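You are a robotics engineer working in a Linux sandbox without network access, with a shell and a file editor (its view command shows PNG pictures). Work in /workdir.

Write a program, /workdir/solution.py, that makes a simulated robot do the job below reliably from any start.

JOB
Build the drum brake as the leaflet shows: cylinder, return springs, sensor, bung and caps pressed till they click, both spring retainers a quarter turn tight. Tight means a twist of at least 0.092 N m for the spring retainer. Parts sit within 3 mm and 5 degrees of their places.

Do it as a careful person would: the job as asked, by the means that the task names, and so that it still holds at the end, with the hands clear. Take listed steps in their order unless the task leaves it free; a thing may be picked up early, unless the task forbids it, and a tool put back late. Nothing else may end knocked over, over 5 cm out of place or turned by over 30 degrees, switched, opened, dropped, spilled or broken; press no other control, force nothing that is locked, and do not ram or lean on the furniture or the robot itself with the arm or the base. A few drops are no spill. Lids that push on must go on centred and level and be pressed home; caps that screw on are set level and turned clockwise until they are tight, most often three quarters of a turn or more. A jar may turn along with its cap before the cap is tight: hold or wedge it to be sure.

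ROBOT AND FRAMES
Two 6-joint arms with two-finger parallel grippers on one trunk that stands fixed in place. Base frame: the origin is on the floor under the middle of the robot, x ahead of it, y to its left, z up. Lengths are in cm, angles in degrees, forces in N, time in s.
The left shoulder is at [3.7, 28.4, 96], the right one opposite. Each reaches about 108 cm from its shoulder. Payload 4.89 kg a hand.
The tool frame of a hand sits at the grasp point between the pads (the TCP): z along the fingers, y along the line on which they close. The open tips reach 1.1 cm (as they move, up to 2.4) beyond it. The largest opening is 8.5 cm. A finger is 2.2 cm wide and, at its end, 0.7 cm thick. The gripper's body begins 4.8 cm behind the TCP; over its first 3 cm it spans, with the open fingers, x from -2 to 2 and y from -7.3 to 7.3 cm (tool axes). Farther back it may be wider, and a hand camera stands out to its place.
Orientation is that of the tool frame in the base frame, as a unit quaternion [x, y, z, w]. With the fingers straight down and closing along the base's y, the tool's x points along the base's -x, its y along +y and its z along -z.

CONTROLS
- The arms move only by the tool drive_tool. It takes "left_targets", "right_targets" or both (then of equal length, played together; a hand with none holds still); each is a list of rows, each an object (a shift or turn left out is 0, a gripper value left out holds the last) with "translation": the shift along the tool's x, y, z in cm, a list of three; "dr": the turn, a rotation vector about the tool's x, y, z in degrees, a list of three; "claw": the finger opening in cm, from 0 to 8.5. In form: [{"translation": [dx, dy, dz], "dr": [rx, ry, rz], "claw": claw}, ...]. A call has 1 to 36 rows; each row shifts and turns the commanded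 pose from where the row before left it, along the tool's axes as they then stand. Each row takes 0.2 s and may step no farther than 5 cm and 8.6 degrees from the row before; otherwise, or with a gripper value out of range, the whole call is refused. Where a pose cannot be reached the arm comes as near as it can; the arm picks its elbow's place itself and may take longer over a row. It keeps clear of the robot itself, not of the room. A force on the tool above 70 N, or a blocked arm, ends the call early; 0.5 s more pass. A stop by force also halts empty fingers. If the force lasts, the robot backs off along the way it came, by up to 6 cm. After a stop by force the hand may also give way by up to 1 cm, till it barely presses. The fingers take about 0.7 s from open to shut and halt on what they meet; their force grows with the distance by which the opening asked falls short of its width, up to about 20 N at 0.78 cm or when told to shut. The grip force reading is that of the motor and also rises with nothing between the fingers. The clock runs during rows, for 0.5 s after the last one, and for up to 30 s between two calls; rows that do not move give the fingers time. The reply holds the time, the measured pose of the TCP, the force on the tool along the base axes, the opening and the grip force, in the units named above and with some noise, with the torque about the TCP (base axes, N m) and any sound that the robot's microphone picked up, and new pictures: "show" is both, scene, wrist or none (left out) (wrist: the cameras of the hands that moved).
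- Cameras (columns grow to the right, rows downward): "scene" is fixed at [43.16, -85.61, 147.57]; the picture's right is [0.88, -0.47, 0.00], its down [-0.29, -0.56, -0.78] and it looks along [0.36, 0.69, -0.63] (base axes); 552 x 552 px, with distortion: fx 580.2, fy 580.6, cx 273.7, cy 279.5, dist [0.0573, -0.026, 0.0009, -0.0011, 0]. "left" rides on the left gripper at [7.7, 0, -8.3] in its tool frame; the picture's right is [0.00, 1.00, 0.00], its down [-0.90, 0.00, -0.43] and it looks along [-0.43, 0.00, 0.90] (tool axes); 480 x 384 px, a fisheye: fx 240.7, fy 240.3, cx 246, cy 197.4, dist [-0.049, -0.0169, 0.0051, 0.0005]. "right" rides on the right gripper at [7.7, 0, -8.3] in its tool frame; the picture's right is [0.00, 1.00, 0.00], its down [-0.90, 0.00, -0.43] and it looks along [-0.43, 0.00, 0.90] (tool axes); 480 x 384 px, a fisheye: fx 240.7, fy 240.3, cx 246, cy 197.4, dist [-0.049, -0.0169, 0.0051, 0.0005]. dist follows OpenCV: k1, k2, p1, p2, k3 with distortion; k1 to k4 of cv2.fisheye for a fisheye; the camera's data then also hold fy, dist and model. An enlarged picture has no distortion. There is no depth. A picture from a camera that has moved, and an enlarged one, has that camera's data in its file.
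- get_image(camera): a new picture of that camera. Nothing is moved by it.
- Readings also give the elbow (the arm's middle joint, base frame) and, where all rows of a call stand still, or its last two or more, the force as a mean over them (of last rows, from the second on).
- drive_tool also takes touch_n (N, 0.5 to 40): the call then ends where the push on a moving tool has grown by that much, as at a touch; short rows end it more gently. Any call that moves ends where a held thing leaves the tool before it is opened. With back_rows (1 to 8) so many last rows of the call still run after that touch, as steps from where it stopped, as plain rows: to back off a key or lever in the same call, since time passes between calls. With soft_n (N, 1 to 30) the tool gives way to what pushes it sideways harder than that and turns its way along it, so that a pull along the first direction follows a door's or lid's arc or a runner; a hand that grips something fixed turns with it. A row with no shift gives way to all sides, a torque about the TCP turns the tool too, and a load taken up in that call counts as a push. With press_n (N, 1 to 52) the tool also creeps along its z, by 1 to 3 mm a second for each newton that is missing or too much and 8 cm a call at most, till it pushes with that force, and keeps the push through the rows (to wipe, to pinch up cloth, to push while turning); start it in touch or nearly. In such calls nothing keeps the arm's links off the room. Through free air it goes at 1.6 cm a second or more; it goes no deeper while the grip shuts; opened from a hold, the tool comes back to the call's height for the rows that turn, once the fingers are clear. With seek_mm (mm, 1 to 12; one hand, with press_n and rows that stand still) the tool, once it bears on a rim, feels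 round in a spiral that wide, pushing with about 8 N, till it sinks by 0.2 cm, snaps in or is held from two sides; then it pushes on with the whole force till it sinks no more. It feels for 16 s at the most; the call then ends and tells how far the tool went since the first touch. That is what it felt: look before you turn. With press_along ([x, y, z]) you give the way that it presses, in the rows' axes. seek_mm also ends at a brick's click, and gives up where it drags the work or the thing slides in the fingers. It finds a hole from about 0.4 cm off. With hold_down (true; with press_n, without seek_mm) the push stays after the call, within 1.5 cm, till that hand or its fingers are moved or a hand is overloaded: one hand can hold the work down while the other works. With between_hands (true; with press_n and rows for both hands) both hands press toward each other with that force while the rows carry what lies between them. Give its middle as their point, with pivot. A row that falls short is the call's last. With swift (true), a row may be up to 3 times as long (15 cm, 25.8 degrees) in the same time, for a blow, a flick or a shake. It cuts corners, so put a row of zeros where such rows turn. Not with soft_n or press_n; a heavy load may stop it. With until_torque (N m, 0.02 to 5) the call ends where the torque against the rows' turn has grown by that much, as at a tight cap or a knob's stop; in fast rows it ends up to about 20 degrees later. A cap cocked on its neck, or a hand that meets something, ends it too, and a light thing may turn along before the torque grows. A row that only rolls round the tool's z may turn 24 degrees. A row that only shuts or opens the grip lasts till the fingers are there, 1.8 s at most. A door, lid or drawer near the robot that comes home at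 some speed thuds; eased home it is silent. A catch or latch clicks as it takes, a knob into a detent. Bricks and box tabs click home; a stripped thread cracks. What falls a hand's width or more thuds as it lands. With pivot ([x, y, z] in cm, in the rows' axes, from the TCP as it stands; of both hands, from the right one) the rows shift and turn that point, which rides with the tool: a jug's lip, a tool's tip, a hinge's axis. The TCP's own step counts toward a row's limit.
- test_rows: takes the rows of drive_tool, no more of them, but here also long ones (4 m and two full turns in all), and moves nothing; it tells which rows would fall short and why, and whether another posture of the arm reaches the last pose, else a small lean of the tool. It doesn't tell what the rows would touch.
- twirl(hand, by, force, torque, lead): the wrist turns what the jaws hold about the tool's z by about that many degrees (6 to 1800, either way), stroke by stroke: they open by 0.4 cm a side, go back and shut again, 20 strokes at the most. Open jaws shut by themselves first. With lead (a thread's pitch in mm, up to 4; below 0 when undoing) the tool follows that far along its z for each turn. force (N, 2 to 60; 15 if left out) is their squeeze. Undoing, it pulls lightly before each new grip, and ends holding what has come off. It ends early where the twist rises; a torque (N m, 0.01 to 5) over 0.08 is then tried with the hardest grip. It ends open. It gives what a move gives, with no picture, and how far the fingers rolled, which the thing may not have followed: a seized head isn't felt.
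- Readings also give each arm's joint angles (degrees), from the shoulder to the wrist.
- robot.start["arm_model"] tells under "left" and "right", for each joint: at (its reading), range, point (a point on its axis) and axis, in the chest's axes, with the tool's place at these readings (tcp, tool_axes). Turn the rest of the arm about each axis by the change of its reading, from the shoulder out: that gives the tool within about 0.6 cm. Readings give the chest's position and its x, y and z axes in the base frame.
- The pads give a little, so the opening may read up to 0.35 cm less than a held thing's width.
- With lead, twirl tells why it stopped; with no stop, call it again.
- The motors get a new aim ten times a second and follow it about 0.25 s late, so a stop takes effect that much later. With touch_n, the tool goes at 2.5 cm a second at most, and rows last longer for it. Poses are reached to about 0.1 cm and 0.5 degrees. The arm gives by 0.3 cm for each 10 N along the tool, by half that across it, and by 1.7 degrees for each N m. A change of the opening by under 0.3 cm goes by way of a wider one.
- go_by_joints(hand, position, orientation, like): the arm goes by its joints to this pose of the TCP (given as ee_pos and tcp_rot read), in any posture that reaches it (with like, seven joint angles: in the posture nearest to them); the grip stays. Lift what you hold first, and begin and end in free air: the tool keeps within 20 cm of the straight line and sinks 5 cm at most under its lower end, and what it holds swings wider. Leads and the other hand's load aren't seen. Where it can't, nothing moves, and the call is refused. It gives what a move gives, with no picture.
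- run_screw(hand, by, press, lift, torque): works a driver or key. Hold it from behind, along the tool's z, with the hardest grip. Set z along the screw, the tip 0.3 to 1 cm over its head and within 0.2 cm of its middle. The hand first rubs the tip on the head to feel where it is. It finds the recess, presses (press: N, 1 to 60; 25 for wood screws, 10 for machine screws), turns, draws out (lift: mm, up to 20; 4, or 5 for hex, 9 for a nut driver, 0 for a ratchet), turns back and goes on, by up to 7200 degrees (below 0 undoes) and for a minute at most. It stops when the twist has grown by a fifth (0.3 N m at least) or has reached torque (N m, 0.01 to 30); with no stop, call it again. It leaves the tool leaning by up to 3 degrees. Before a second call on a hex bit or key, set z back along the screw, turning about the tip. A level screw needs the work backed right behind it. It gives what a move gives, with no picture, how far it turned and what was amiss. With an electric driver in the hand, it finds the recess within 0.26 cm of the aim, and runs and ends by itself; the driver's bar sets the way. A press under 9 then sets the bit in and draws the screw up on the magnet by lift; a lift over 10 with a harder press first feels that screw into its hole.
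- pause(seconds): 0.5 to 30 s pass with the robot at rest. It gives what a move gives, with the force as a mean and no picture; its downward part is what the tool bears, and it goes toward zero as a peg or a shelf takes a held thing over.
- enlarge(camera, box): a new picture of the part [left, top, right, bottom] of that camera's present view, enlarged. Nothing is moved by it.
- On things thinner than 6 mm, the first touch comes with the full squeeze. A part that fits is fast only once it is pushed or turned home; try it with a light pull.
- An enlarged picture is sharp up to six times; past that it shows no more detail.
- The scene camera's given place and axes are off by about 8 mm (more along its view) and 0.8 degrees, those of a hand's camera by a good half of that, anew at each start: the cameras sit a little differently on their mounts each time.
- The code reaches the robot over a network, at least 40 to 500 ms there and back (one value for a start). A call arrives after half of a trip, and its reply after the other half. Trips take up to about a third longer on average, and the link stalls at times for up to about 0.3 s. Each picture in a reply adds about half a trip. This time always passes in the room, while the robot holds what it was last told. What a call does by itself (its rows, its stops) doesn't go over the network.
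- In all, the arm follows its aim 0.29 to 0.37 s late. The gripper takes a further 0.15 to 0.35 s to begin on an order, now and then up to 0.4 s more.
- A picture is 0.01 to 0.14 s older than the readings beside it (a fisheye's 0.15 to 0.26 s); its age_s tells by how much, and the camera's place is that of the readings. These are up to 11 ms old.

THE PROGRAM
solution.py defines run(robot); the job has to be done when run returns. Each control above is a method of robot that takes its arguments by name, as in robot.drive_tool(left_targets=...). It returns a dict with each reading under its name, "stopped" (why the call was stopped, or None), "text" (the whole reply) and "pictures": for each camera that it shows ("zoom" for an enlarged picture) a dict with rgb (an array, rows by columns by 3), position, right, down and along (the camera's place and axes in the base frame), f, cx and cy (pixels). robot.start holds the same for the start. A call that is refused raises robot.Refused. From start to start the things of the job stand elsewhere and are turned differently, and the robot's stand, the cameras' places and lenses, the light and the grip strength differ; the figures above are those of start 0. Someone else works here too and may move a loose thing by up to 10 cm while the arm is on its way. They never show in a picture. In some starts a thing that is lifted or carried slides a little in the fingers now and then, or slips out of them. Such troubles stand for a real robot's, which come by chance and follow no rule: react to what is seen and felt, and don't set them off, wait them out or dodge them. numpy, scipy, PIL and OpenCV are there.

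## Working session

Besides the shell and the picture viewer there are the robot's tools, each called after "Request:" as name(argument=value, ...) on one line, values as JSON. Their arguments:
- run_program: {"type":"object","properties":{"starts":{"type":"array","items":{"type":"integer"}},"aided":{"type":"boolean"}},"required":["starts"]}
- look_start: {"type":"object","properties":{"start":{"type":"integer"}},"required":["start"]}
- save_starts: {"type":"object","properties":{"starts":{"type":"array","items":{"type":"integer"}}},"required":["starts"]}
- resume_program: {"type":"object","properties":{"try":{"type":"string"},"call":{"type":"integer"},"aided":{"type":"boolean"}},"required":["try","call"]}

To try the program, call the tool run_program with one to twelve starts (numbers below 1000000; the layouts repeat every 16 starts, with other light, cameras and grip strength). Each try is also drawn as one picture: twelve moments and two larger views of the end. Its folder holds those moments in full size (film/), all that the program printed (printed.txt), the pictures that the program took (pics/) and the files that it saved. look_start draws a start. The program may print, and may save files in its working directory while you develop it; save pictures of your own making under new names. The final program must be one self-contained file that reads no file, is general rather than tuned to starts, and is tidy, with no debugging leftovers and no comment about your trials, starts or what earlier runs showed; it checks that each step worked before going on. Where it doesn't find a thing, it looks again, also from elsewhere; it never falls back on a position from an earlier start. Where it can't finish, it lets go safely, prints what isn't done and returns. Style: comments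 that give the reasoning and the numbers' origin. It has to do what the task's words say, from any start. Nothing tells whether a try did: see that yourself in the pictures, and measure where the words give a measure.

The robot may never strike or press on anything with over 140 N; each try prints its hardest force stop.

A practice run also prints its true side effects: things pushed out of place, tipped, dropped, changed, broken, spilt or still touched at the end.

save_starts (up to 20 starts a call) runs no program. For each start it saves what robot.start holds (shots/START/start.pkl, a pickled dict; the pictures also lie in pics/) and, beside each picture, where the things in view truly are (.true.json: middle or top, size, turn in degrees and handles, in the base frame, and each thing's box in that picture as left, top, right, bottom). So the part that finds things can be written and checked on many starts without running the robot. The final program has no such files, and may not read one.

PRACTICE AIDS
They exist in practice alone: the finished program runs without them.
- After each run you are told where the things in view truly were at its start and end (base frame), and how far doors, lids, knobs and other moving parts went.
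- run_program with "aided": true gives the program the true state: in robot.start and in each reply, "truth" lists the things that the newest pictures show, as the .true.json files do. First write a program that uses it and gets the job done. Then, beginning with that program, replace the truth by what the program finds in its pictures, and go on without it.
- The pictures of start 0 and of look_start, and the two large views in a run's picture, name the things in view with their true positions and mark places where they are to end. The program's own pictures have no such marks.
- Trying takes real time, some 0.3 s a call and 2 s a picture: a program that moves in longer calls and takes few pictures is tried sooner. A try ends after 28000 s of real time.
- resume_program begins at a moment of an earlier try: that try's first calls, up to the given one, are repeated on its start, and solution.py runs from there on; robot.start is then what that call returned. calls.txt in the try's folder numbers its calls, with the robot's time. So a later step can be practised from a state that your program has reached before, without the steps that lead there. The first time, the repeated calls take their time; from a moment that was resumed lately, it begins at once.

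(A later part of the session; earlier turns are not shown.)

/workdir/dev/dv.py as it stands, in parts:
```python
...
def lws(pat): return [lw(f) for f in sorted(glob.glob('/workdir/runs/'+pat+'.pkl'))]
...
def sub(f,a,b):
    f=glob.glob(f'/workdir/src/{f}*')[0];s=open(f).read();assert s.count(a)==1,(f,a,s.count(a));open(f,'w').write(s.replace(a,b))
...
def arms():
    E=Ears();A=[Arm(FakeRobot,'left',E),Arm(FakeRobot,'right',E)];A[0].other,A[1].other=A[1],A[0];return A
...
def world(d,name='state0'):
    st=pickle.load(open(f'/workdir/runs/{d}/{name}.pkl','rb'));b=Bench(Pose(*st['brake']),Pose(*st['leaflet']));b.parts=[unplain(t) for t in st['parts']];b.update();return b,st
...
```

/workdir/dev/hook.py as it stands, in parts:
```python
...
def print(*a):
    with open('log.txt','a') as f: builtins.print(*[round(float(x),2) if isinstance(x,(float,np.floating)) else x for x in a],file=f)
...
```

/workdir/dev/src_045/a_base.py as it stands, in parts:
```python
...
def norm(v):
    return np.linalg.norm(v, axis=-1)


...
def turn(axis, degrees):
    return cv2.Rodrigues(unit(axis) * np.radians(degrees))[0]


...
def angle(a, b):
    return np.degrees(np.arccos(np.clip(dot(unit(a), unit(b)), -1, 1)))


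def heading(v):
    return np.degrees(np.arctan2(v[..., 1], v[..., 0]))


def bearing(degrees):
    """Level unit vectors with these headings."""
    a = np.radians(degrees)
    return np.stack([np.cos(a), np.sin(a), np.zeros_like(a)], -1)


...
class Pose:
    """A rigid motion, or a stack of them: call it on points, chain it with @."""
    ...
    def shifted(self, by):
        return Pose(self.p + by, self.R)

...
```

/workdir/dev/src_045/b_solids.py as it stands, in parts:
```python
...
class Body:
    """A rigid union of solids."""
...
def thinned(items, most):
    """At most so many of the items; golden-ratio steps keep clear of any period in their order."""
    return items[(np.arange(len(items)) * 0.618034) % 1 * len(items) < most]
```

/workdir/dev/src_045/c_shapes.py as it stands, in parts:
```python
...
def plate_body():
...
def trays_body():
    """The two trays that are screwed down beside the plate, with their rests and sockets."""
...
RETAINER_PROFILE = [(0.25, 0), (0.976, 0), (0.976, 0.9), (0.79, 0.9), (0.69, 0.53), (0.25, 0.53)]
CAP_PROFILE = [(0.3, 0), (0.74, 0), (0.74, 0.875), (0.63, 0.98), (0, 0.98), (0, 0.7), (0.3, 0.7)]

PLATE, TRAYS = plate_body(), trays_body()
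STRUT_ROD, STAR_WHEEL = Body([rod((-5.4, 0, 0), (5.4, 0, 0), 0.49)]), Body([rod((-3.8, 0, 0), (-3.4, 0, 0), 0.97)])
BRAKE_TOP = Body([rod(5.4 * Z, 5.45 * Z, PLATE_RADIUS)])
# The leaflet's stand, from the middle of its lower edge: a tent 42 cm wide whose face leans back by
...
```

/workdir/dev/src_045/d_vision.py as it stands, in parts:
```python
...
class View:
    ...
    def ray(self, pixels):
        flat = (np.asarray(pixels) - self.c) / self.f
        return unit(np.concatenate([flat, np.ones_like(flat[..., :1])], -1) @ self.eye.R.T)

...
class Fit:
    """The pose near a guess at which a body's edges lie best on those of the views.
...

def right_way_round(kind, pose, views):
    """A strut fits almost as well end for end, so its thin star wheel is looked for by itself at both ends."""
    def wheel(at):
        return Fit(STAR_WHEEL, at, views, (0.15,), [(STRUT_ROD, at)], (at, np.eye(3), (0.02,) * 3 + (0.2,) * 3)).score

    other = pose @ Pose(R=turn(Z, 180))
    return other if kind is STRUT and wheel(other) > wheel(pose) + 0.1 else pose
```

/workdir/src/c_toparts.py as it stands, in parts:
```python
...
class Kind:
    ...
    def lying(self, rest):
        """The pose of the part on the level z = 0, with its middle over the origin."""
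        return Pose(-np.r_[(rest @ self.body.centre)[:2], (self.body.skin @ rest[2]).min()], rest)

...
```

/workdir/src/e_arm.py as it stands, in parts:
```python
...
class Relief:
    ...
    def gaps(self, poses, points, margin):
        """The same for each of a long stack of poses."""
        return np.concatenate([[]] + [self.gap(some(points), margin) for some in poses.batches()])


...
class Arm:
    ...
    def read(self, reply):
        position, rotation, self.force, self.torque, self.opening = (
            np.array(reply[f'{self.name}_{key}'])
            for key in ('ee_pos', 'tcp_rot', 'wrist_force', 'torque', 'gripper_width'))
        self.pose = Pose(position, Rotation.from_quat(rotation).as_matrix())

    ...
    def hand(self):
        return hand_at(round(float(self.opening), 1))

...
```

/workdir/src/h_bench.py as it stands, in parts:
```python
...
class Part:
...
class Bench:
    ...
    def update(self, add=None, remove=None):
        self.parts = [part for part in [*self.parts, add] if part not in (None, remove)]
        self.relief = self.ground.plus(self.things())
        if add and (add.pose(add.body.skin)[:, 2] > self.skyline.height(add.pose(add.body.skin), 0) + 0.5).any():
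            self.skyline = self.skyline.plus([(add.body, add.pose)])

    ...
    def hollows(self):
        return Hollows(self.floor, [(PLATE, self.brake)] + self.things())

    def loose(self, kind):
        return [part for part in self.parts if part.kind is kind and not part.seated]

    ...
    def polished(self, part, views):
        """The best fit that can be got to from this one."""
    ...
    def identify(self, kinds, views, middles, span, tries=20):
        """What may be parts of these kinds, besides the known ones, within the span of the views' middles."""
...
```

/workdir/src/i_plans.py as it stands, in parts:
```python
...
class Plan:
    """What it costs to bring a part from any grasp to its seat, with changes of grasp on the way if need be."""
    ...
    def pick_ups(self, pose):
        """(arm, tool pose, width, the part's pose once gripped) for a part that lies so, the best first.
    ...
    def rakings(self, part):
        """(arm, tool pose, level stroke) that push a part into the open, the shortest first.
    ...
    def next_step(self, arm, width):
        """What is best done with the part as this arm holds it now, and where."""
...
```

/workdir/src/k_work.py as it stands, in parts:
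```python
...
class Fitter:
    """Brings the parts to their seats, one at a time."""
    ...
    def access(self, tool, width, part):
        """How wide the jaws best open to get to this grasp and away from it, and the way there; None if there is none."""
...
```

View /workdir/pics/s.png

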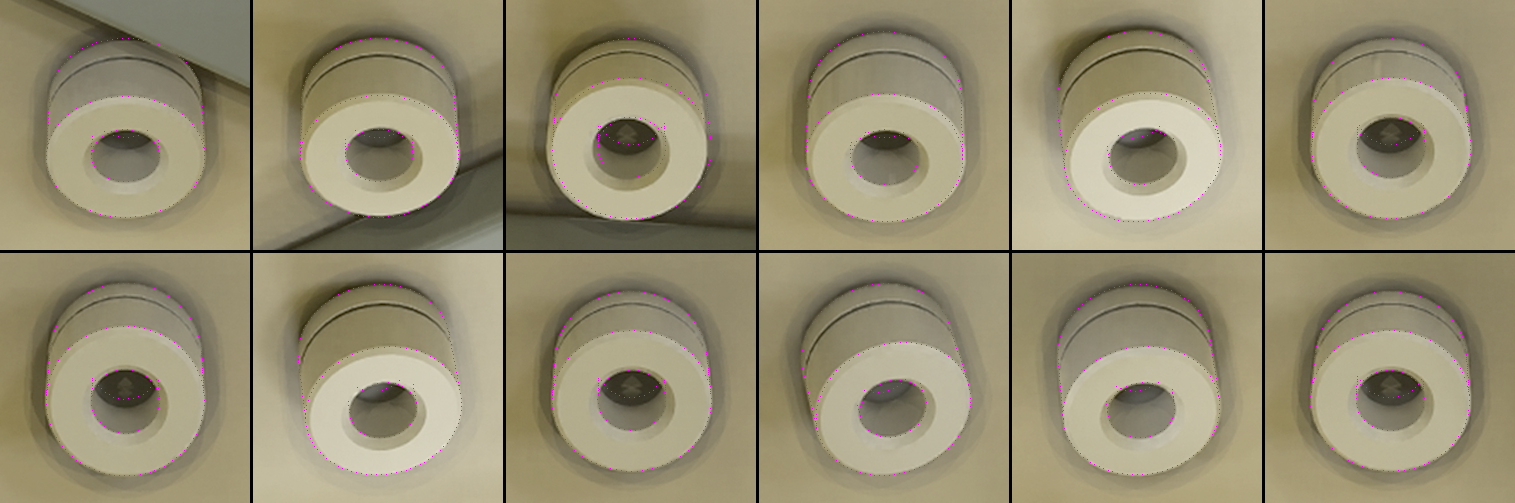

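```bash
cd /workdir; ./dv <<'E'
sub('c_shapes',"CAP_PROFILE = [(0.3, 0), (0.74, 0), (0.74, 0.875), (0.63, 0.98), (0, 0.98), (0, 0.7), (0.3, 0.7)]","CAP_PROFILE = [(0.32, 0.04), (0.4, 0), (0.74, 0), (0.74, 0.875), (0.63, 0.98), (0, 0.98), (0, 0.56), (0.32, 0.56)]")
sub('c_shapes',"""STRUT_ROD, STAR_WHEEL = Body([rod((-5.4, 0, 0), (5.4, 0, 0), 0.49)]), Body([rod((-3.8, 0, 0), (-3.4, 0, 0), 0.97)])
""","")
s=open('/workdir/src/d_vision.py').read();i=s.index('def right_way_round')
s=s[:i]+'''# Some parts fit almost as well end for end. For each: what marks one end (star wheel, mouth, recess), what may hide that, and the turn.
MARKS = {STRUT: (Body([rod(-3.8 * X, -3.4 * X, 0.97)]), Body([rod(-5.4 * X, 5.4 * X, 0.49)]), Pose(R=turn(Z, 180))),
         CAP: (Body([rod(0.03 * Z, 0.04 * Z, 0.32)]), Body([rod(0.1 * Z, 0.98 * Z, 0.74)]), Pose(0.98 * Z, turn(X, 180))),
         RETAINER: (Body([rod(0.89 * Z, 0.9 * Z, 0.79)]), Body([rod(0 * Z, 0.84 * Z, 0.976)]), Pose(0.9 * Z, turn(X, 180)))}


def right_way_round(kind, pose, views):
    """The pose, or that of the part end for end if its mark, looked for by itself, is at the other end."""
    if kind not in MARKS:
        return pose
    mark, screen, reverse = MARKS[kind]

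    def evidence(at):  # a third of any outline is met by chance
        fit = Fit(mark, at, views, (0.15,), [(screen, at)], (at, np.eye(3), (0.02,) * 3 + (0.2,) * 3))
        return fit.seen * (fit.score - 0.33)

    return pose @ reverse if evidence(pose @ reverse) > evidence(pose) + 0.06 else pose
'''
open('/workdir/src/d_vision.py','w').write(s)
E
cat > dev/ev_marks.py <<'E'
from dv import *
def ev(kind,pose,views):
    mark,screen,rev=MARKS[kind];o=[]
    for at in (pose,pose@rev):
        f=Fit(mark,at,views,(0.15,),[(screen,at)],(at,np.eye(3),(0.02,)*3+(0.2,)*3));o+=[f.seen,f.score]
    return np.array(o+[o[0]*(o[1]-.33)-o[2]*(o[3]-.33)])
res={}
for f in sorted(glob.glob('/workdir/runs/04[02348]*/log.txt')):
    d=f.split('/')[3]
    for m in re.finditer(r'follow (\d+) .*-> (spring r|pivot ca) ([\d.]+) \[([^\]]*)\] (-?[\d.]+)',open(f).read()):
        if float(m[3])<.55 or float(m[5])<.97: continue
        n=int(m[1]);kind=CAP if m[2][0]=='p' else RETAINER;p=np.array([float(x) for x in m[4].split()])
        vs=lws(f'{d}/{n:03d}_*')+lws(f'{d}/{n+1:03d}_*')
        if len(vs)<2: continue
        pose=Fit(kind.body,Pose(p-kind.body.centre),vs,(.12,.08)).pose
        res.setdefault((kind.name,'down' if d.endswith('140') and n>=190 else 'up'),[]).append((ev(kind,pose,vs),d,n))
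    for kind,tag in ((CAP,'pivotca'),(RETAINER,'springr')):
        vs=lws(f'{d}/*_{tag}_inspect*')[:24]
        for a,b in zip(vs[::2],vs[1::2]):
            rays=[v.ray(np.array(v.rgb.shape[1::-1])/2) for v in (a,b)];t=np.linalg.lstsq(np.c_[rays[0],-rays[1]],b.eye.p-a.eye.p,rcond=None)[0];p=a.eye.p+t[0]*rays[0]
            fit=Fit(kind.body,Pose(p-kind.body.centre),[a,b],belief=(Pose(p-kind.body.centre),np.eye(3),(1,1,1,3,3,3)))
            if fit.score>.5: res.setdefault((kind.name,'hand down' if d.endswith('140') and kind is CAP else 'hand'),[]).append((ev(kind,fit.pose,[a,b]),d,a.name[:3]))
for k,r in res.items():
    e=np.array([x[0] for x in r]);print(k,len(e),'median',np.median(e,0),'range',e[:,4].min().round(2),e[:,4].max().round(2))
    for i in np.argsort(abs(e[:,4]))[:3]: print('    ',*r[i])
E
cd dev; time python ev_marks.py
```

```text
Traceback (most recent call last):
  File "/workdir/dev/ev_marks.py", line 1, in <module>
    from dv import *
  File "/workdir/dev/dv.py", line 2, in <module>
    for _f in sorted(glob.glob('/workdir/src/*.py')): exec(compile(open(_f).read(),_f,'exec'))
                                                      ~~~~^^^^^^^^^^^^^^^^^^^^^^^^^^^^^^^^^^^^
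  File "/workdir/src/c_toparts.py", line 117, in <module>
    STRUT = Kind('strut', strut_body(), [Pose((0, STRUT_PIN[1], WEB + 0.15))], 1.58, round_grips(-3.3, 5.4, 0.49),
                          ~~~~~~~~~~^^
  File "/workdir/src/c_shapes.py", line 87, in strut_body
    return Body([*STRUT_ROD.solids, *STAR_WHEEL.solids,
                  ^^^^^^^^^
NameError: name 'STRUT_ROD' is not defined. Did you mean: 'STRUT_PIN'?

real	0m0.287s
user	0m0.469s
sys	0m0.024s
```

```bash
cd /workdir; python - <<'E'
f='src/c_shapes.py';s=open(f).read()
s=s.replace("PLATE, TRAYS = plate_body(), trays_body()\n","PLATE, TRAYS = plate_body(), trays_body()\nSTRUT_ROD, STAR_WHEEL = Body([rod(-5.4 * X, 5.4 * X, 0.49)]), Body([rod(-3.8 * X, -3.4 * X, 0.97)])\n");open(f,'w').write(s)
f='src/d_vision.py';s=open(f).read()
s=s.replace("(Body([rod(-3.8 * X, -3.4 * X, 0.97)]), Body([rod(-5.4 * X, 5.4 * X, 0.49)]), Pose","(STAR_WHEEL, STRUT_ROD, Pose");open(f,'w').write(s)
E
cd dev; time python ev_marks.py
```

```text
('pivot cap', 'up') 103 median [0.   0.   1.   0.01 0.32] range 0.23 0.33
     [0.    0.    1.    0.102 0.228] 048_start133 143
     [0.    0.    1.    0.074 0.256] 048_start133 145
     [0.    0.    1.    0.072 0.258] 048_start136 109
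('spring retainer', 'up') 106 median [1.    0.776 0.    0.    0.445] range 0.23 0.52
     [1.    0.561 0.    0.    0.231] 048_start135 192
     [1.    0.562 0.    0.    0.232] 048_start135 190
     [1.    0.563 0.    0.    0.233] 048_start136 170
('pivot cap', 'hand') 76 median [0.    0.    1.    0.054 0.276] range 0.21 0.32
     [0.    0.    1.    0.125 0.205] 043_start95 191
     [0.    0.    1.    0.117 0.213] 040_start68 186
     [0.    0.    1.    0.113 0.217] 042_start92 189
('spring retainer', 'hand') 79 median [1.    0.565 0.    0.    0.235] range 0.17 0.3
     [1.    0.495 0.    0.    0.165] 048_start139 142
     [1.    0.506 0.    0.    0.176] 040_start73 206
     [1.    0.508 0.    0.    0.178] 040_start71 166
('pivot cap', 'down') 9 median [ 0.    0.    1.    0.57 -0.24] range -0.3 -0.09
     [ 0.     0.     1.     0.416 -0.086] 048_start140 190
     [ 0.    0.    1.    0.42 -0.09] 048_start140 381
     [ 0.     0.     1.     0.461 -0.131] 048_start140 378
('pivot cap', 'hand down') 12 median [0.    0.    1.    0.263 0.067] range 0.01 0.13
     [0.    0.    1.    0.317 0.013] 048_start140 202
     [0.    0.    1.    0.313 0.017] 048_start140 199
     [0.    0.    1.    0.305 0.025] 048_start140 214
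real	0m11.535s
user	0m9.031s
sys	0m0.579s
```

```bash
cd /workdir/dev; python - <<'E'
s=open('ev_marks.py').read()
s=s.replace("res={}","res={};real=ev;ev=lambda *a:a").split("for k,r in res.items()")[0]
s+='''
for d,n,kind in (('039_start65',61,RETAINER),('039_start65',152,RETAINER),('043_start97',63,RETAINER),('047_start129',67,RETAINER),('042_start89',63,RETAINER),('042_start89',158,RETAINER),('040_start73',109,RETAINER),('038_start62',61,RETAINER),('044_start105',71,RETAINER),('038_start61',238,CAP),('038_start61',243,CAP),('040_start74',205,CAP),('040_start74',210,CAP),('044_start102',203,CAP),('047_start130',200,CAP),('047_start130',203,CAP)):
    m=re.search(rf'follow {n} .*\\[([^\\]]*)\\]',open(f'/workdir/runs/{d}/log.txt').read());p=np.array([float(x) for x in m[1].split()])
    vs=lws(f'{d}/{n:03d}_*')+lws(f'{d}/{n+1:03d}_*');b,st=world(d,os.path.basename(sorted(glob.glob(f'/workdir/runs/{d}/state*'))[0])[:-4]);b.parts=[];b.update()
    for v in vs: v.cast=st['casts'][v.name.endswith('right')]
    part=b.polished(max(b.identify([kind],vs,[p]*2,(1.5,1.5),tries=6),key=SCORE),vs)
    res.setdefault((kind.name,'lying'),[]).append(((kind,part.pose,vs),d,n))
for give,r,z in ((.02,.32,.03),(.1,.32,.03),(.1,.31,.08),(.1,.4,0),(.05,.31,.08),(.1,.36,.03)):
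  print('---',give,r,z);MARKS[CAP]=(Body([rod(z*Z,(z+.01)*Z,r)]),Body([rod((z+.07)*Z,.98*Z,.74)]),MARKS[CAP][2])
  for k,rr in res.items():
    if k[0][0]=='s' and r!=.32 and give!=.05: continue
    e=[]
    for (kind,pose,views),*_ in rr:
        mark,screen,rev=MARKS[kind];o=[]
        for at in (pose,pose@rev):
            f=Fit(mark,at,views,(0.15,),[(screen,at)],(at,np.eye(3),(give,)*3+(0.2,)*3));o+=[f.seen,f.score]
        e.append(o)
    e=np.array(e);j=1 if k[0][0]=='s' else 3
    print(k,np.percentile(e[:,j],(0,10,50,90,100)) if k[1]!='lying' else ' '.join('%.1f:%.2f/%.1f:%.2f'%tuple(x) for x in e))
'''
open('ev_marks2.py','w').write(s)
E
time python ev_marks2.py
```

```text
--- 0.02 0.32 0.03
('pivot cap', 'up') [0.001 0.005 0.01  0.02  0.102]
('spring retainer', 'up') [0.561 0.661 0.776 0.825 0.847]
('pivot cap', 'hand') [0.006 0.009 0.054 0.104 0.125]
('spring retainer', 'hand') [0.495 0.526 0.565 0.604 0.634]
('pivot cap', 'down') [0.416 0.419 0.57  0.609 0.635]
('pivot cap', 'hand down') [0.199 0.221 0.263 0.312 0.317]
('spring retainer', 'lying') 0.5:0.75/0.5:0.25 0.5:0.76/0.5:0.06 0.6:0.65/0.5:0.09 0.5:0.76/0.6:0.19 0.8:0.71/0.4:0.72 0.9:0.70/0.4:0.62 0.8:0.64/0.4:0.73 1.0:0.81/0.5:0.76 0.8:0.68/0.4:0.82
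('pivot cap', 'lying') 0.5:0.69/0.5:0.05 0.5:0.58/0.5:0.04 1.0:0.60/0.2:0.51 0.5:0.75/0.5:0.03 0.4:0.56/0.5:0.03 0.5:0.82/0.5:0.18 0.5:0.80/0.5:0.03
--- 0.1 0.32 0.03
('pivot cap', 'up') [0.001 0.005 0.01  0.024 0.244]
('spring retainer', 'up') [0.562 0.661 0.776 0.825 0.846]
('pivot cap', 'hand') [0.006 0.01  0.083 0.12  0.145]
('spring retainer', 'hand') [0.488 0.515 0.562 0.599 0.634]
('pivot cap', 'down') [0.829 0.856 0.905 0.936 0.938]
('pivot cap', 'hand down') [0.39  0.399 0.514 0.562 0.562]
('spring retainer', 'lying') 0.5:0.74/0.5:0.22 0.5:0.76/0.5:0.24 0.6:0.76/0.5:0.32 0.5:0.76/0.6:0.47 0.8:0.75/0.4:0.72 0.9:0.75/0.4:0.62 0.8:0.67/0.4:0.73 1.0:0.81/0.5:0.85 0.8:0.71/0.4:0.82
('pivot cap', 'lying') 0.5:0.71/0.5:0.05 0.5:0.54/0.5:0.23 1.0:0.69/0.2:0.79 0.5:0.76/0.5:0.38 0.4:0.53/0.5:0.04 0.5:0.82/0.5:0.19 0.5:0.80/0.5:0.37
--- 0.1 0.31 0.08
('pivot cap', 'up') [0.001 0.005 0.01  0.023 0.264]
('pivot cap', 'hand') [0.03  0.057 0.087 0.122 0.163]
('pivot cap', 'down') [0.858 0.867 0.905 0.931 0.931]
('pivot cap', 'hand down') [0.436 0.453 0.581 0.617 0.619]
('pivot cap', 'lying') 0.5:0.71/0.5:0.16 0.5:0.47/0.5:0.34 1.0:0.69/0.2:0.51 0.5:0.65/0.5:0.38 0.5:0.66/0.5:0.01 0.5:0.72/0.5:0.34 0.5:0.89/0.5:0.38
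--- 0.1 0.4 0
('pivot cap', 'up') [0.001 0.004 0.011 0.021 0.224]
('pivot cap', 'hand') [0.01  0.038 0.098 0.141 0.283]
('pivot cap', 'down') [0.709 0.742 0.763 0.787 0.799]
('pivot cap', 'hand down') [0.462 0.5   0.585 0.644 0.66 ]
('pivot cap', 'lying') 0.5:0.76/0.5:0.03 0.5:0.74/0.5:0.37 1.0:0.79/0.3:0.88 0.5:0.78/0.5:0.39 0.4:0.74/0.6:0.15 0.6:0.74/0.5:0.38 0.5:0.86/0.5:0.40
--- 0.05 0.31 0.08
('pivot cap', 'up') [0.001 0.005 0.009 0.022 0.227]
('spring retainer', 'up') [0.563 0.661 0.776 0.825 0.846]
('pivot cap', 'hand') [0.005 0.011 0.077 0.118 0.159]
('spring retainer', 'hand') [0.494 0.524 0.564 0.602 0.634]
('pivot cap', 'down') [0.813 0.821 0.864 0.888 0.889]
('pivot cap', 'hand down') [0.37  0.396 0.538 0.569 0.584]
('spring retainer', 'lying') 0.5:0.74/0.5:0.25 0.5:0.76/0.5:0.09 0.6:0.70/0.5:0.25 0.5:0.77/0.6:0.24 0.8:0.75/0.4:0.72 0.9:0.73/0.4:0.62 0.8:0.67/0.4:0.73 1.0:0.81/0.5:0.87 0.8:0.70/0.4:0.82
('pivot cap', 'lying') 0.5:0.69/0.5:0.05 0.5:0.42/0.5:0.18 1.0:0.69/0.2:0.48 0.5:0.58/0.5:0.34 0.5:0.62/0.5:0.01 0.5:0.69/0.5:0.26 0.5:0.86/0.5:0.32
--- 0.1 0.36 0.03
('pivot cap', 'up') [0.001 0.004 0.01  0.025 0.239]
('pivot cap', 'hand') [0.016 0.029 0.089 0.138 0.157]
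('pivot cap', 'down') [0.634 0.642 0.712 0.729 0.741]
('pivot cap', 'hand down') [0.479 0.487 0.515 0.557 0.569]
('pivot cap', 'lying') 0.5:0.61/0.5:0.09 0.5:0.63/0.5:0.35 1.0:0.68/0.2:0.83 0.5:0.65/0.5:0.39 0.5:0.49/0.6:0.09 0.6:0.53/0.5:0.21 0.5:0.69/0.5:0.38
real	0m29.053s
user	0m29.178s
sys	0m2.456s
```

```bash
cd /workdir; ./dv <<'E'
sub('d_',"(Body([rod(0.03 * Z, 0.04 * Z, 0.32)]), Body([rod(0.1 * Z, 0.98 * Z, 0.74)])","(Body([rod(0.08 * Z, 0.09 * Z, 0.31)]), Body([rod(0.15 * Z, 0.98 * Z, 0.74)])")
sub('d_',"""  # a third of any outline is met by chance
        fit = Fit(mark, at, views, (0.15,), [(screen, at)], (at, np.eye(3), (0.02,) * 3 + (0.2,) * 3))
        return fit.seen * (fit.score - 0.33)""","""  # a mark scores over 0.5 where it is, and under 0.3 where it is not
        fit = Fit(mark, at, views, (0.15,), [(screen, at)], (at, np.eye(3), (0.05,) * 3 + (0.2,) * 3))
        return fit.seen * (fit.score - 0.4)""")
E
./dv <<'E'
import collections
def ev(kind,pose,views):
    mark,screen,rev=MARKS[kind];o=[]
    for at in (pose,pose@rev):
        f=Fit(mark,at,views,(0.15,),[(screen,at)],(at,np.eye(3),(0.05,)*3+(0.2,)*3));o+=[f.seen*(f.score-.4)]
    return round(o[0]-o[1],2)
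todo=[(k,s) for k in KINDS for s in k.seats];R=collections.defaultdict(list);C=collections.Counter()
for f in sorted(glob.glob('/workdir/runs/04[02348]*/log.txt')):
  d=f.split('/')[3];L=open(f).read();H=re.findall(r'^== (?!END).* (\d+) [\d.]+ pic (\d+)',L,re.M)
  for seg in re.split(r'^(?:== |!! )',L,flags=re.M): C[seg.count('step seat'),'check' in seg]+=1
  if len(H)<18 or 'built' not in L: continue
  N=len(glob.glob(f'/workdir/runs/{d}/[0-9][0-9][0-9]_*.pkl'))
  for (kind,seat),(n,_),p in zip(todo,H,[int(h[1]) for h in H[1:]]+[N]):
    if kind not in MARKS: continue
    b,st=world(d,f'state{n}');vs=lws(f'{d}/{p-2:03d}_*')+lws(f'{d}/{p-1:03d}_*')
    R['seat',kind.name].append(ev(kind,Fit(kind.body,b.brake@seat,vs,(.25,.12,.08),b.fixed+[(q.body,q.pose) for q in b.parts if q.seated]).pose,vs))
    if kind is STRUT:
        b0,_=world(d,f'state{H[0][0]}');part=b0.loose(kind)[0]
        k=[int(m[1]) for m in re.finditer(r'follow (\d+) .*-> strut ([\d.]+)',L) if float(m[2])>.52][0]
        R['loose strut'].append(ev(kind,part.pose,lws(f'{d}/{k:03d}_*')+lws(f'{d}/{k+1:03d}_*')))
for k,v in R.items(): print(k,len(v),sorted(v)[:8],np.median(v))
print(sorted(C.items()))
E
```

```text
('seat', 'strut') 35 [0.31, 0.33, 0.33, 0.33, 0.34, 0.34, 0.35, 0.35] 0.38
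loose strut 35 [0.35, 0.36, 0.37, 0.38, 0.38, 0.38, 0.41, 0.41] 0.45
('seat', 'spring retainer') 70 [0.21, 0.22, 0.23, 0.23, 0.24, 0.24, 0.24, 0.25] 0.33
('seat', 'pivot cap') 70 [0.38, 0.39, 0.39, 0.39, 0.4, 0.4, 0.4, 0.4] 0.4
[((0, False), 138), ((1, False), 5), ((1, True), 636), ((2, True), 11), ((3, False), 1), ((5, True), 1), ((7, False), 1), ((8, False), 6)]
```

```bash
cd /workdir; ./dv <<'E'
A=arms()
for d,n,kind,p in (('048_start133',234,CAP,(70.6,-11.93,74.52)),('048_start133',476,RETAINER,(70.76,-11.83,74.46)),('048_start136',307,RETAINER,(74.75,-9.17,74.46)),('048_start135',328,RETAINER,(69.51,.93,74.46)),('048_start134',322,RETAINER,(69.79,-.19,74.46))):
    b,st=world(d,f'state{n}');part=Part(kind,Pose(np.array(p)-kind.body.centre),.8);plan=Plan(kind,b.brake@kind.seats[0],A,b);space=b.hollows()
    points=part.pose(thinned(part.body.skin,100))+.3*Z;out=heading(part.middle-b.brake.p);r=[]
    for a in range(0,360,10):
        rel=(a-out+180)%360-180
        if not 60<abs(rel)<110: continue
        moved=points+np.outer(range(1,15),bearing(a))[:,None];free=np.cumprod(space.gap(moved,0)>0)
        r.append(f'{rel:.0f}: free{free.sum()} '+'/'.join(str((free&(b.relief.gap(moved,m)>0)).argmax()) for m in(1.5,.5,0)))
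    print(d,norm((part.middle-b.brake.p)[:2]).round(2),r,len(list(itertools.islice(plan.rakings(part),1))))
E
```

```text
048_start133 11.53 ['-101: free10 0/0/0', '-91: free3 0/0/0', '-81: free4 0/0/0', '-71: free14 8/4/3', '-61: free14 5/3/2', '69: free9 5/4/3', '79: free8 0/5/4', '89: free8 0/7/6', '99: free9 0/0/8', '109: free10 0/0/0'] 0
048_start133 11.34 ['-101: free9 0/0/0', '-91: free3 0/0/0', '-81: free3 0/0/0', '-71: free14 9/5/4', '-61: free14 6/4/3', '69: free8 6/4/4', '79: free8 0/6/5', '89: free8 0/0/6', '99: free8 0/0/0', '109: free10 0/0/0'] 0
048_start136 11.19 ['-107: free14 0/12/11', '-97: free14 11/9/8', '-87: free14 9/7/6', '-77: free14 7/6/5', '-67: free14 9/5/4', '63: free13 6/4/4', '73: free14 7/5/5', '83: free14 8/7/6', '93: free14 10/9/8', '103: free14 13/11/10'] 0
048_start135 11.15 ['-110: free14 0/0/0', '-100: free13 0/0/0', '-90: free10 0/0/7', '-80: free14 13/6/5', '-70: free14 6/5/4', '60: free6 0/4/3', '70: free8 0/0/4', '80: free10 0/0/0', '90: free13 0/0/0', '100: free14 0/0/0'] 0
048_start134 10.74 ['-106: free10 0/0/0', '-96: free9 0/0/0', '-86: free8 0/0/7', '-76: free8 0/6/5', '-66: free9 0/5/4', '64: free14 6/5/4', '74: free14 7/6/5', '84: free14 9/7/7', '94: free14 0/9/8', '104: free14 0/11/11'] 0
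```

```bash
cd /workdir; ./dv <<'E'
sub('i_',"(35, 47, 57), (1, -1), (1, -1))","(35, 47, 55, 60), (1, -1), (1, -1))")
sub('i_',"leaning by 57 degrees, it gets 2.5 cm under the plate","leaning by 60 degrees, it gets 2.5 cm under the plate")
sub('i_',"PAD_HALF - 0.4) * way + 0.2 * inward","PAD_HALF - 0.3) * way + 0.15 * inward")
sub('i_',"np.r_[tip[:2], points[:, 2].min()]","np.r_[tip[:2], points[:, 2].min() - 0.1]")
sub('i_',"space.gaps(path, hand.fingers, 0.2)","space.gaps(path, hand.fingers, 0.1)")
sub('i_',"(bench.relief.gap(moved, 1.5) > 0)","(bench.relief.gap(moved, 0.8) > 0)")
sub('k_',"""        for _ in range(8):
            step, where = plan""","""        for _ in range(6):
            step, where = plan""")
E
./dv <<'E'
A=arms()
for d,n,kind,p in (('048_start133',234,CAP,(70.6,-11.93,74.52)),('048_start133',476,RETAINER,(70.76,-11.83,74.46)),('048_start136',307,RETAINER,(74.75,-9.17,74.46)),('048_start135',328,RETAINER,(69.51,.93,74.46)),('048_start134',322,RETAINER,(69.79,-.19,74.46))):
    b,st=world(d,f'state{n}');part=Part(kind,Pose(np.array(p)-kind.body.centre),.8);plan=Plan(kind,b.brake@kind.seats[0],A,b);t=time.time()
    print(d,norm((part.middle-b.brake.p)[:2]).round(2),[(a.name,T.z,s) for a,T,s in itertools.islice(plan.rakings(part),1)],time.time()-t)
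# upside-down plans
log=lambda *a:None
F=Fitter.__new__(Fitter);F.arms=A
for d,n,kind in (('048_start140',670,CAP),('048_start140',513,RETAINER),('048_start140',567,RETAINER)):
  for at in ((94.58,-51.25),(70,-22)):
    b,st=world(d,f'state{n}');F.bench=b;plan=Plan(kind,b.brake@kind.seats[n==567],A,b);part=Part(kind,Pose((*at,b.level))@kind.lying(turn(X,180)),.8)
    for i in range(4):
        arm,tool,width,gr=next(c for c in plan.pick_ups(part.pose) if F.access(*c[1:3],part))
        arm.part,arm.hold,arm.width,arm.opening,arm.pose=part,tool.inv@gr,width,np.array(width),tool.shifted(5*Z);arm.other.part=None;arm.other.pose=arm.other.home
        step,where=plan.next_step(arm,width);print(kind.name,i,arm.name,'tilt',angle(tool.z,-Z).round(),'w',width,step,'up',part.pose.z[2].round(2),angle(where.z,-Z).round() if step!='hand over' else '')
        if step!='set down': break
        part.pose=where@arm.hold;part.pose=part.pose.shifted((b.level-part.pose(part.body.skin)[:,2].min())*Z)
E
sed -n 670,680p runs/048_start140/calls.txt | cut -c1-150
```

```text
048_start133 11.53 [] 1.4079225063323975
048_start133 11.34 [] 1.3281891345977783
048_start136 11.19 [('left', array([ 0.663,  0.557, -0.5  ]), array([-4.5  ,  5.362,  0.   ]))] 0.9438753128051758
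048_start135 11.15 [('left', array([ 0.819, -0.   , -0.574]), array([0., 9., 0.]))] 1.0552222728729248
048_start134 10.74 [('left', array([ 0.814, -0.296, -0.5  ]), array([-2.736, -7.518,  0.   ]))] 1.1628847122192383
pivot cap 0 right tilt 60.0 w 1.48 set down up -1.0 30.0
pivot cap 1 left tilt 60.0 w 1.48 seat up 0.0 30.0
pivot cap 0 right tilt 60.0 w 1.48 set down up -1.0 30.0
pivot cap 1 left tilt 60.0 w 1.48 seat up 0.0 30.0
spring retainer 0 right tilt 60.0 w 1.94 set down up -1.0 30.0
spring retainer 1 left tilt 60.0 w 1.94 set down up 0.0 30.0
spring retainer 2 left tilt 0.0 w 1.94 seat up 1.0 0.0
spring retainer 0 right tilt 60.0 w 1.94 set down up -1.0 30.0
spring retainer 1 left tilt 60.0 w 1.94 set down up 0.0 30.0
spring retainer 2 left tilt 0.0 w 1.94 seat up 1.0 0.0
spring retainer 0 right tilt 60.0 w 1.94 set down up -1.0 30.0
spring retainer 1 left tilt 60.0 w 1.94 set down up 0.0 30.0
spring retainer 2 right tilt 0.0 w 1.94 seat up 1.0 0.0
spring retainer 0 right tilt 60.0 w 1.94 set down up -1.0 30.0
spring retainer 1 left tilt 60.0 w 1.94 set down up 0.0 30.0
spring retainer 2 right tilt 0.0 w 1.94 seat up 1.0 0.0
670 1668.3 s enlarge
671 1672.8 s drive_tool
672 1672.8 s enlarge
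673 1674.9 s drive_tool
674 1676.3 s drive_tool
675 1678.1 s drive_tool
676 1680.3 s drive_tool
677 1684.0 s drive_tool
678 1684.1 s get_image
679 1685.3 s drive_tool
680 1687.3 s drive_tool
```

```bash
cd /workdir && ls && cat build && wc -l src/*.py && ls runs | tail -12
```

```text
build
dev
dv
lg
pics
runs
shots
sm
solution.py
src
start0
#!/bin/bash
# ./build -> final solution.py ; ./build dev -> logging wrapper
cd /workdir
if [ "$1" = dev ]; then
printf "RESUME=${2:-None};STOP='${3:-none}'\nexec(open('/workdir/dev/hook.py').read())\nexec(open('/workdir/dev/t_build.py').read())\n" > solution.py
else
python - <<'P'
import glob,re
s=''.join(open(f).read() for f in sorted(glob.glob('src/*.py')))
s=''.join(l for l in s.splitlines(True) if not l.rstrip().endswith('# DEBUG'))
s=re.sub(r'\n\n\n+( +\S)',r'\n\n\1',s);s=re.sub(r'\n{4,}','\n\n\n',s)
open('solution.py','w').write(s);compile(s,'s','exec');print(len(s.splitlines()),'lines; longest',max(map(len,s.splitlines())))
P
fi
   146 src/a_base.py
   255 src/b_solids.py
   157 src/c_shapes.py
   135 src/c_toparts.py
   234 src/d_vision.py
   299 src/e_arm.py
    86 src/f_calibration.py
   100 src/g_search.py
   155 src/h_bench.py
   248 src/i_plans.py
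   151 src/j_eyes.py
   467 src/k_work.py
  2433 total
047_start129
047_start130
047_start131
047_start132
048_start133
048_start134
048_start135
048_start136
048_start137
048_start138
048_start139
048_start140
```

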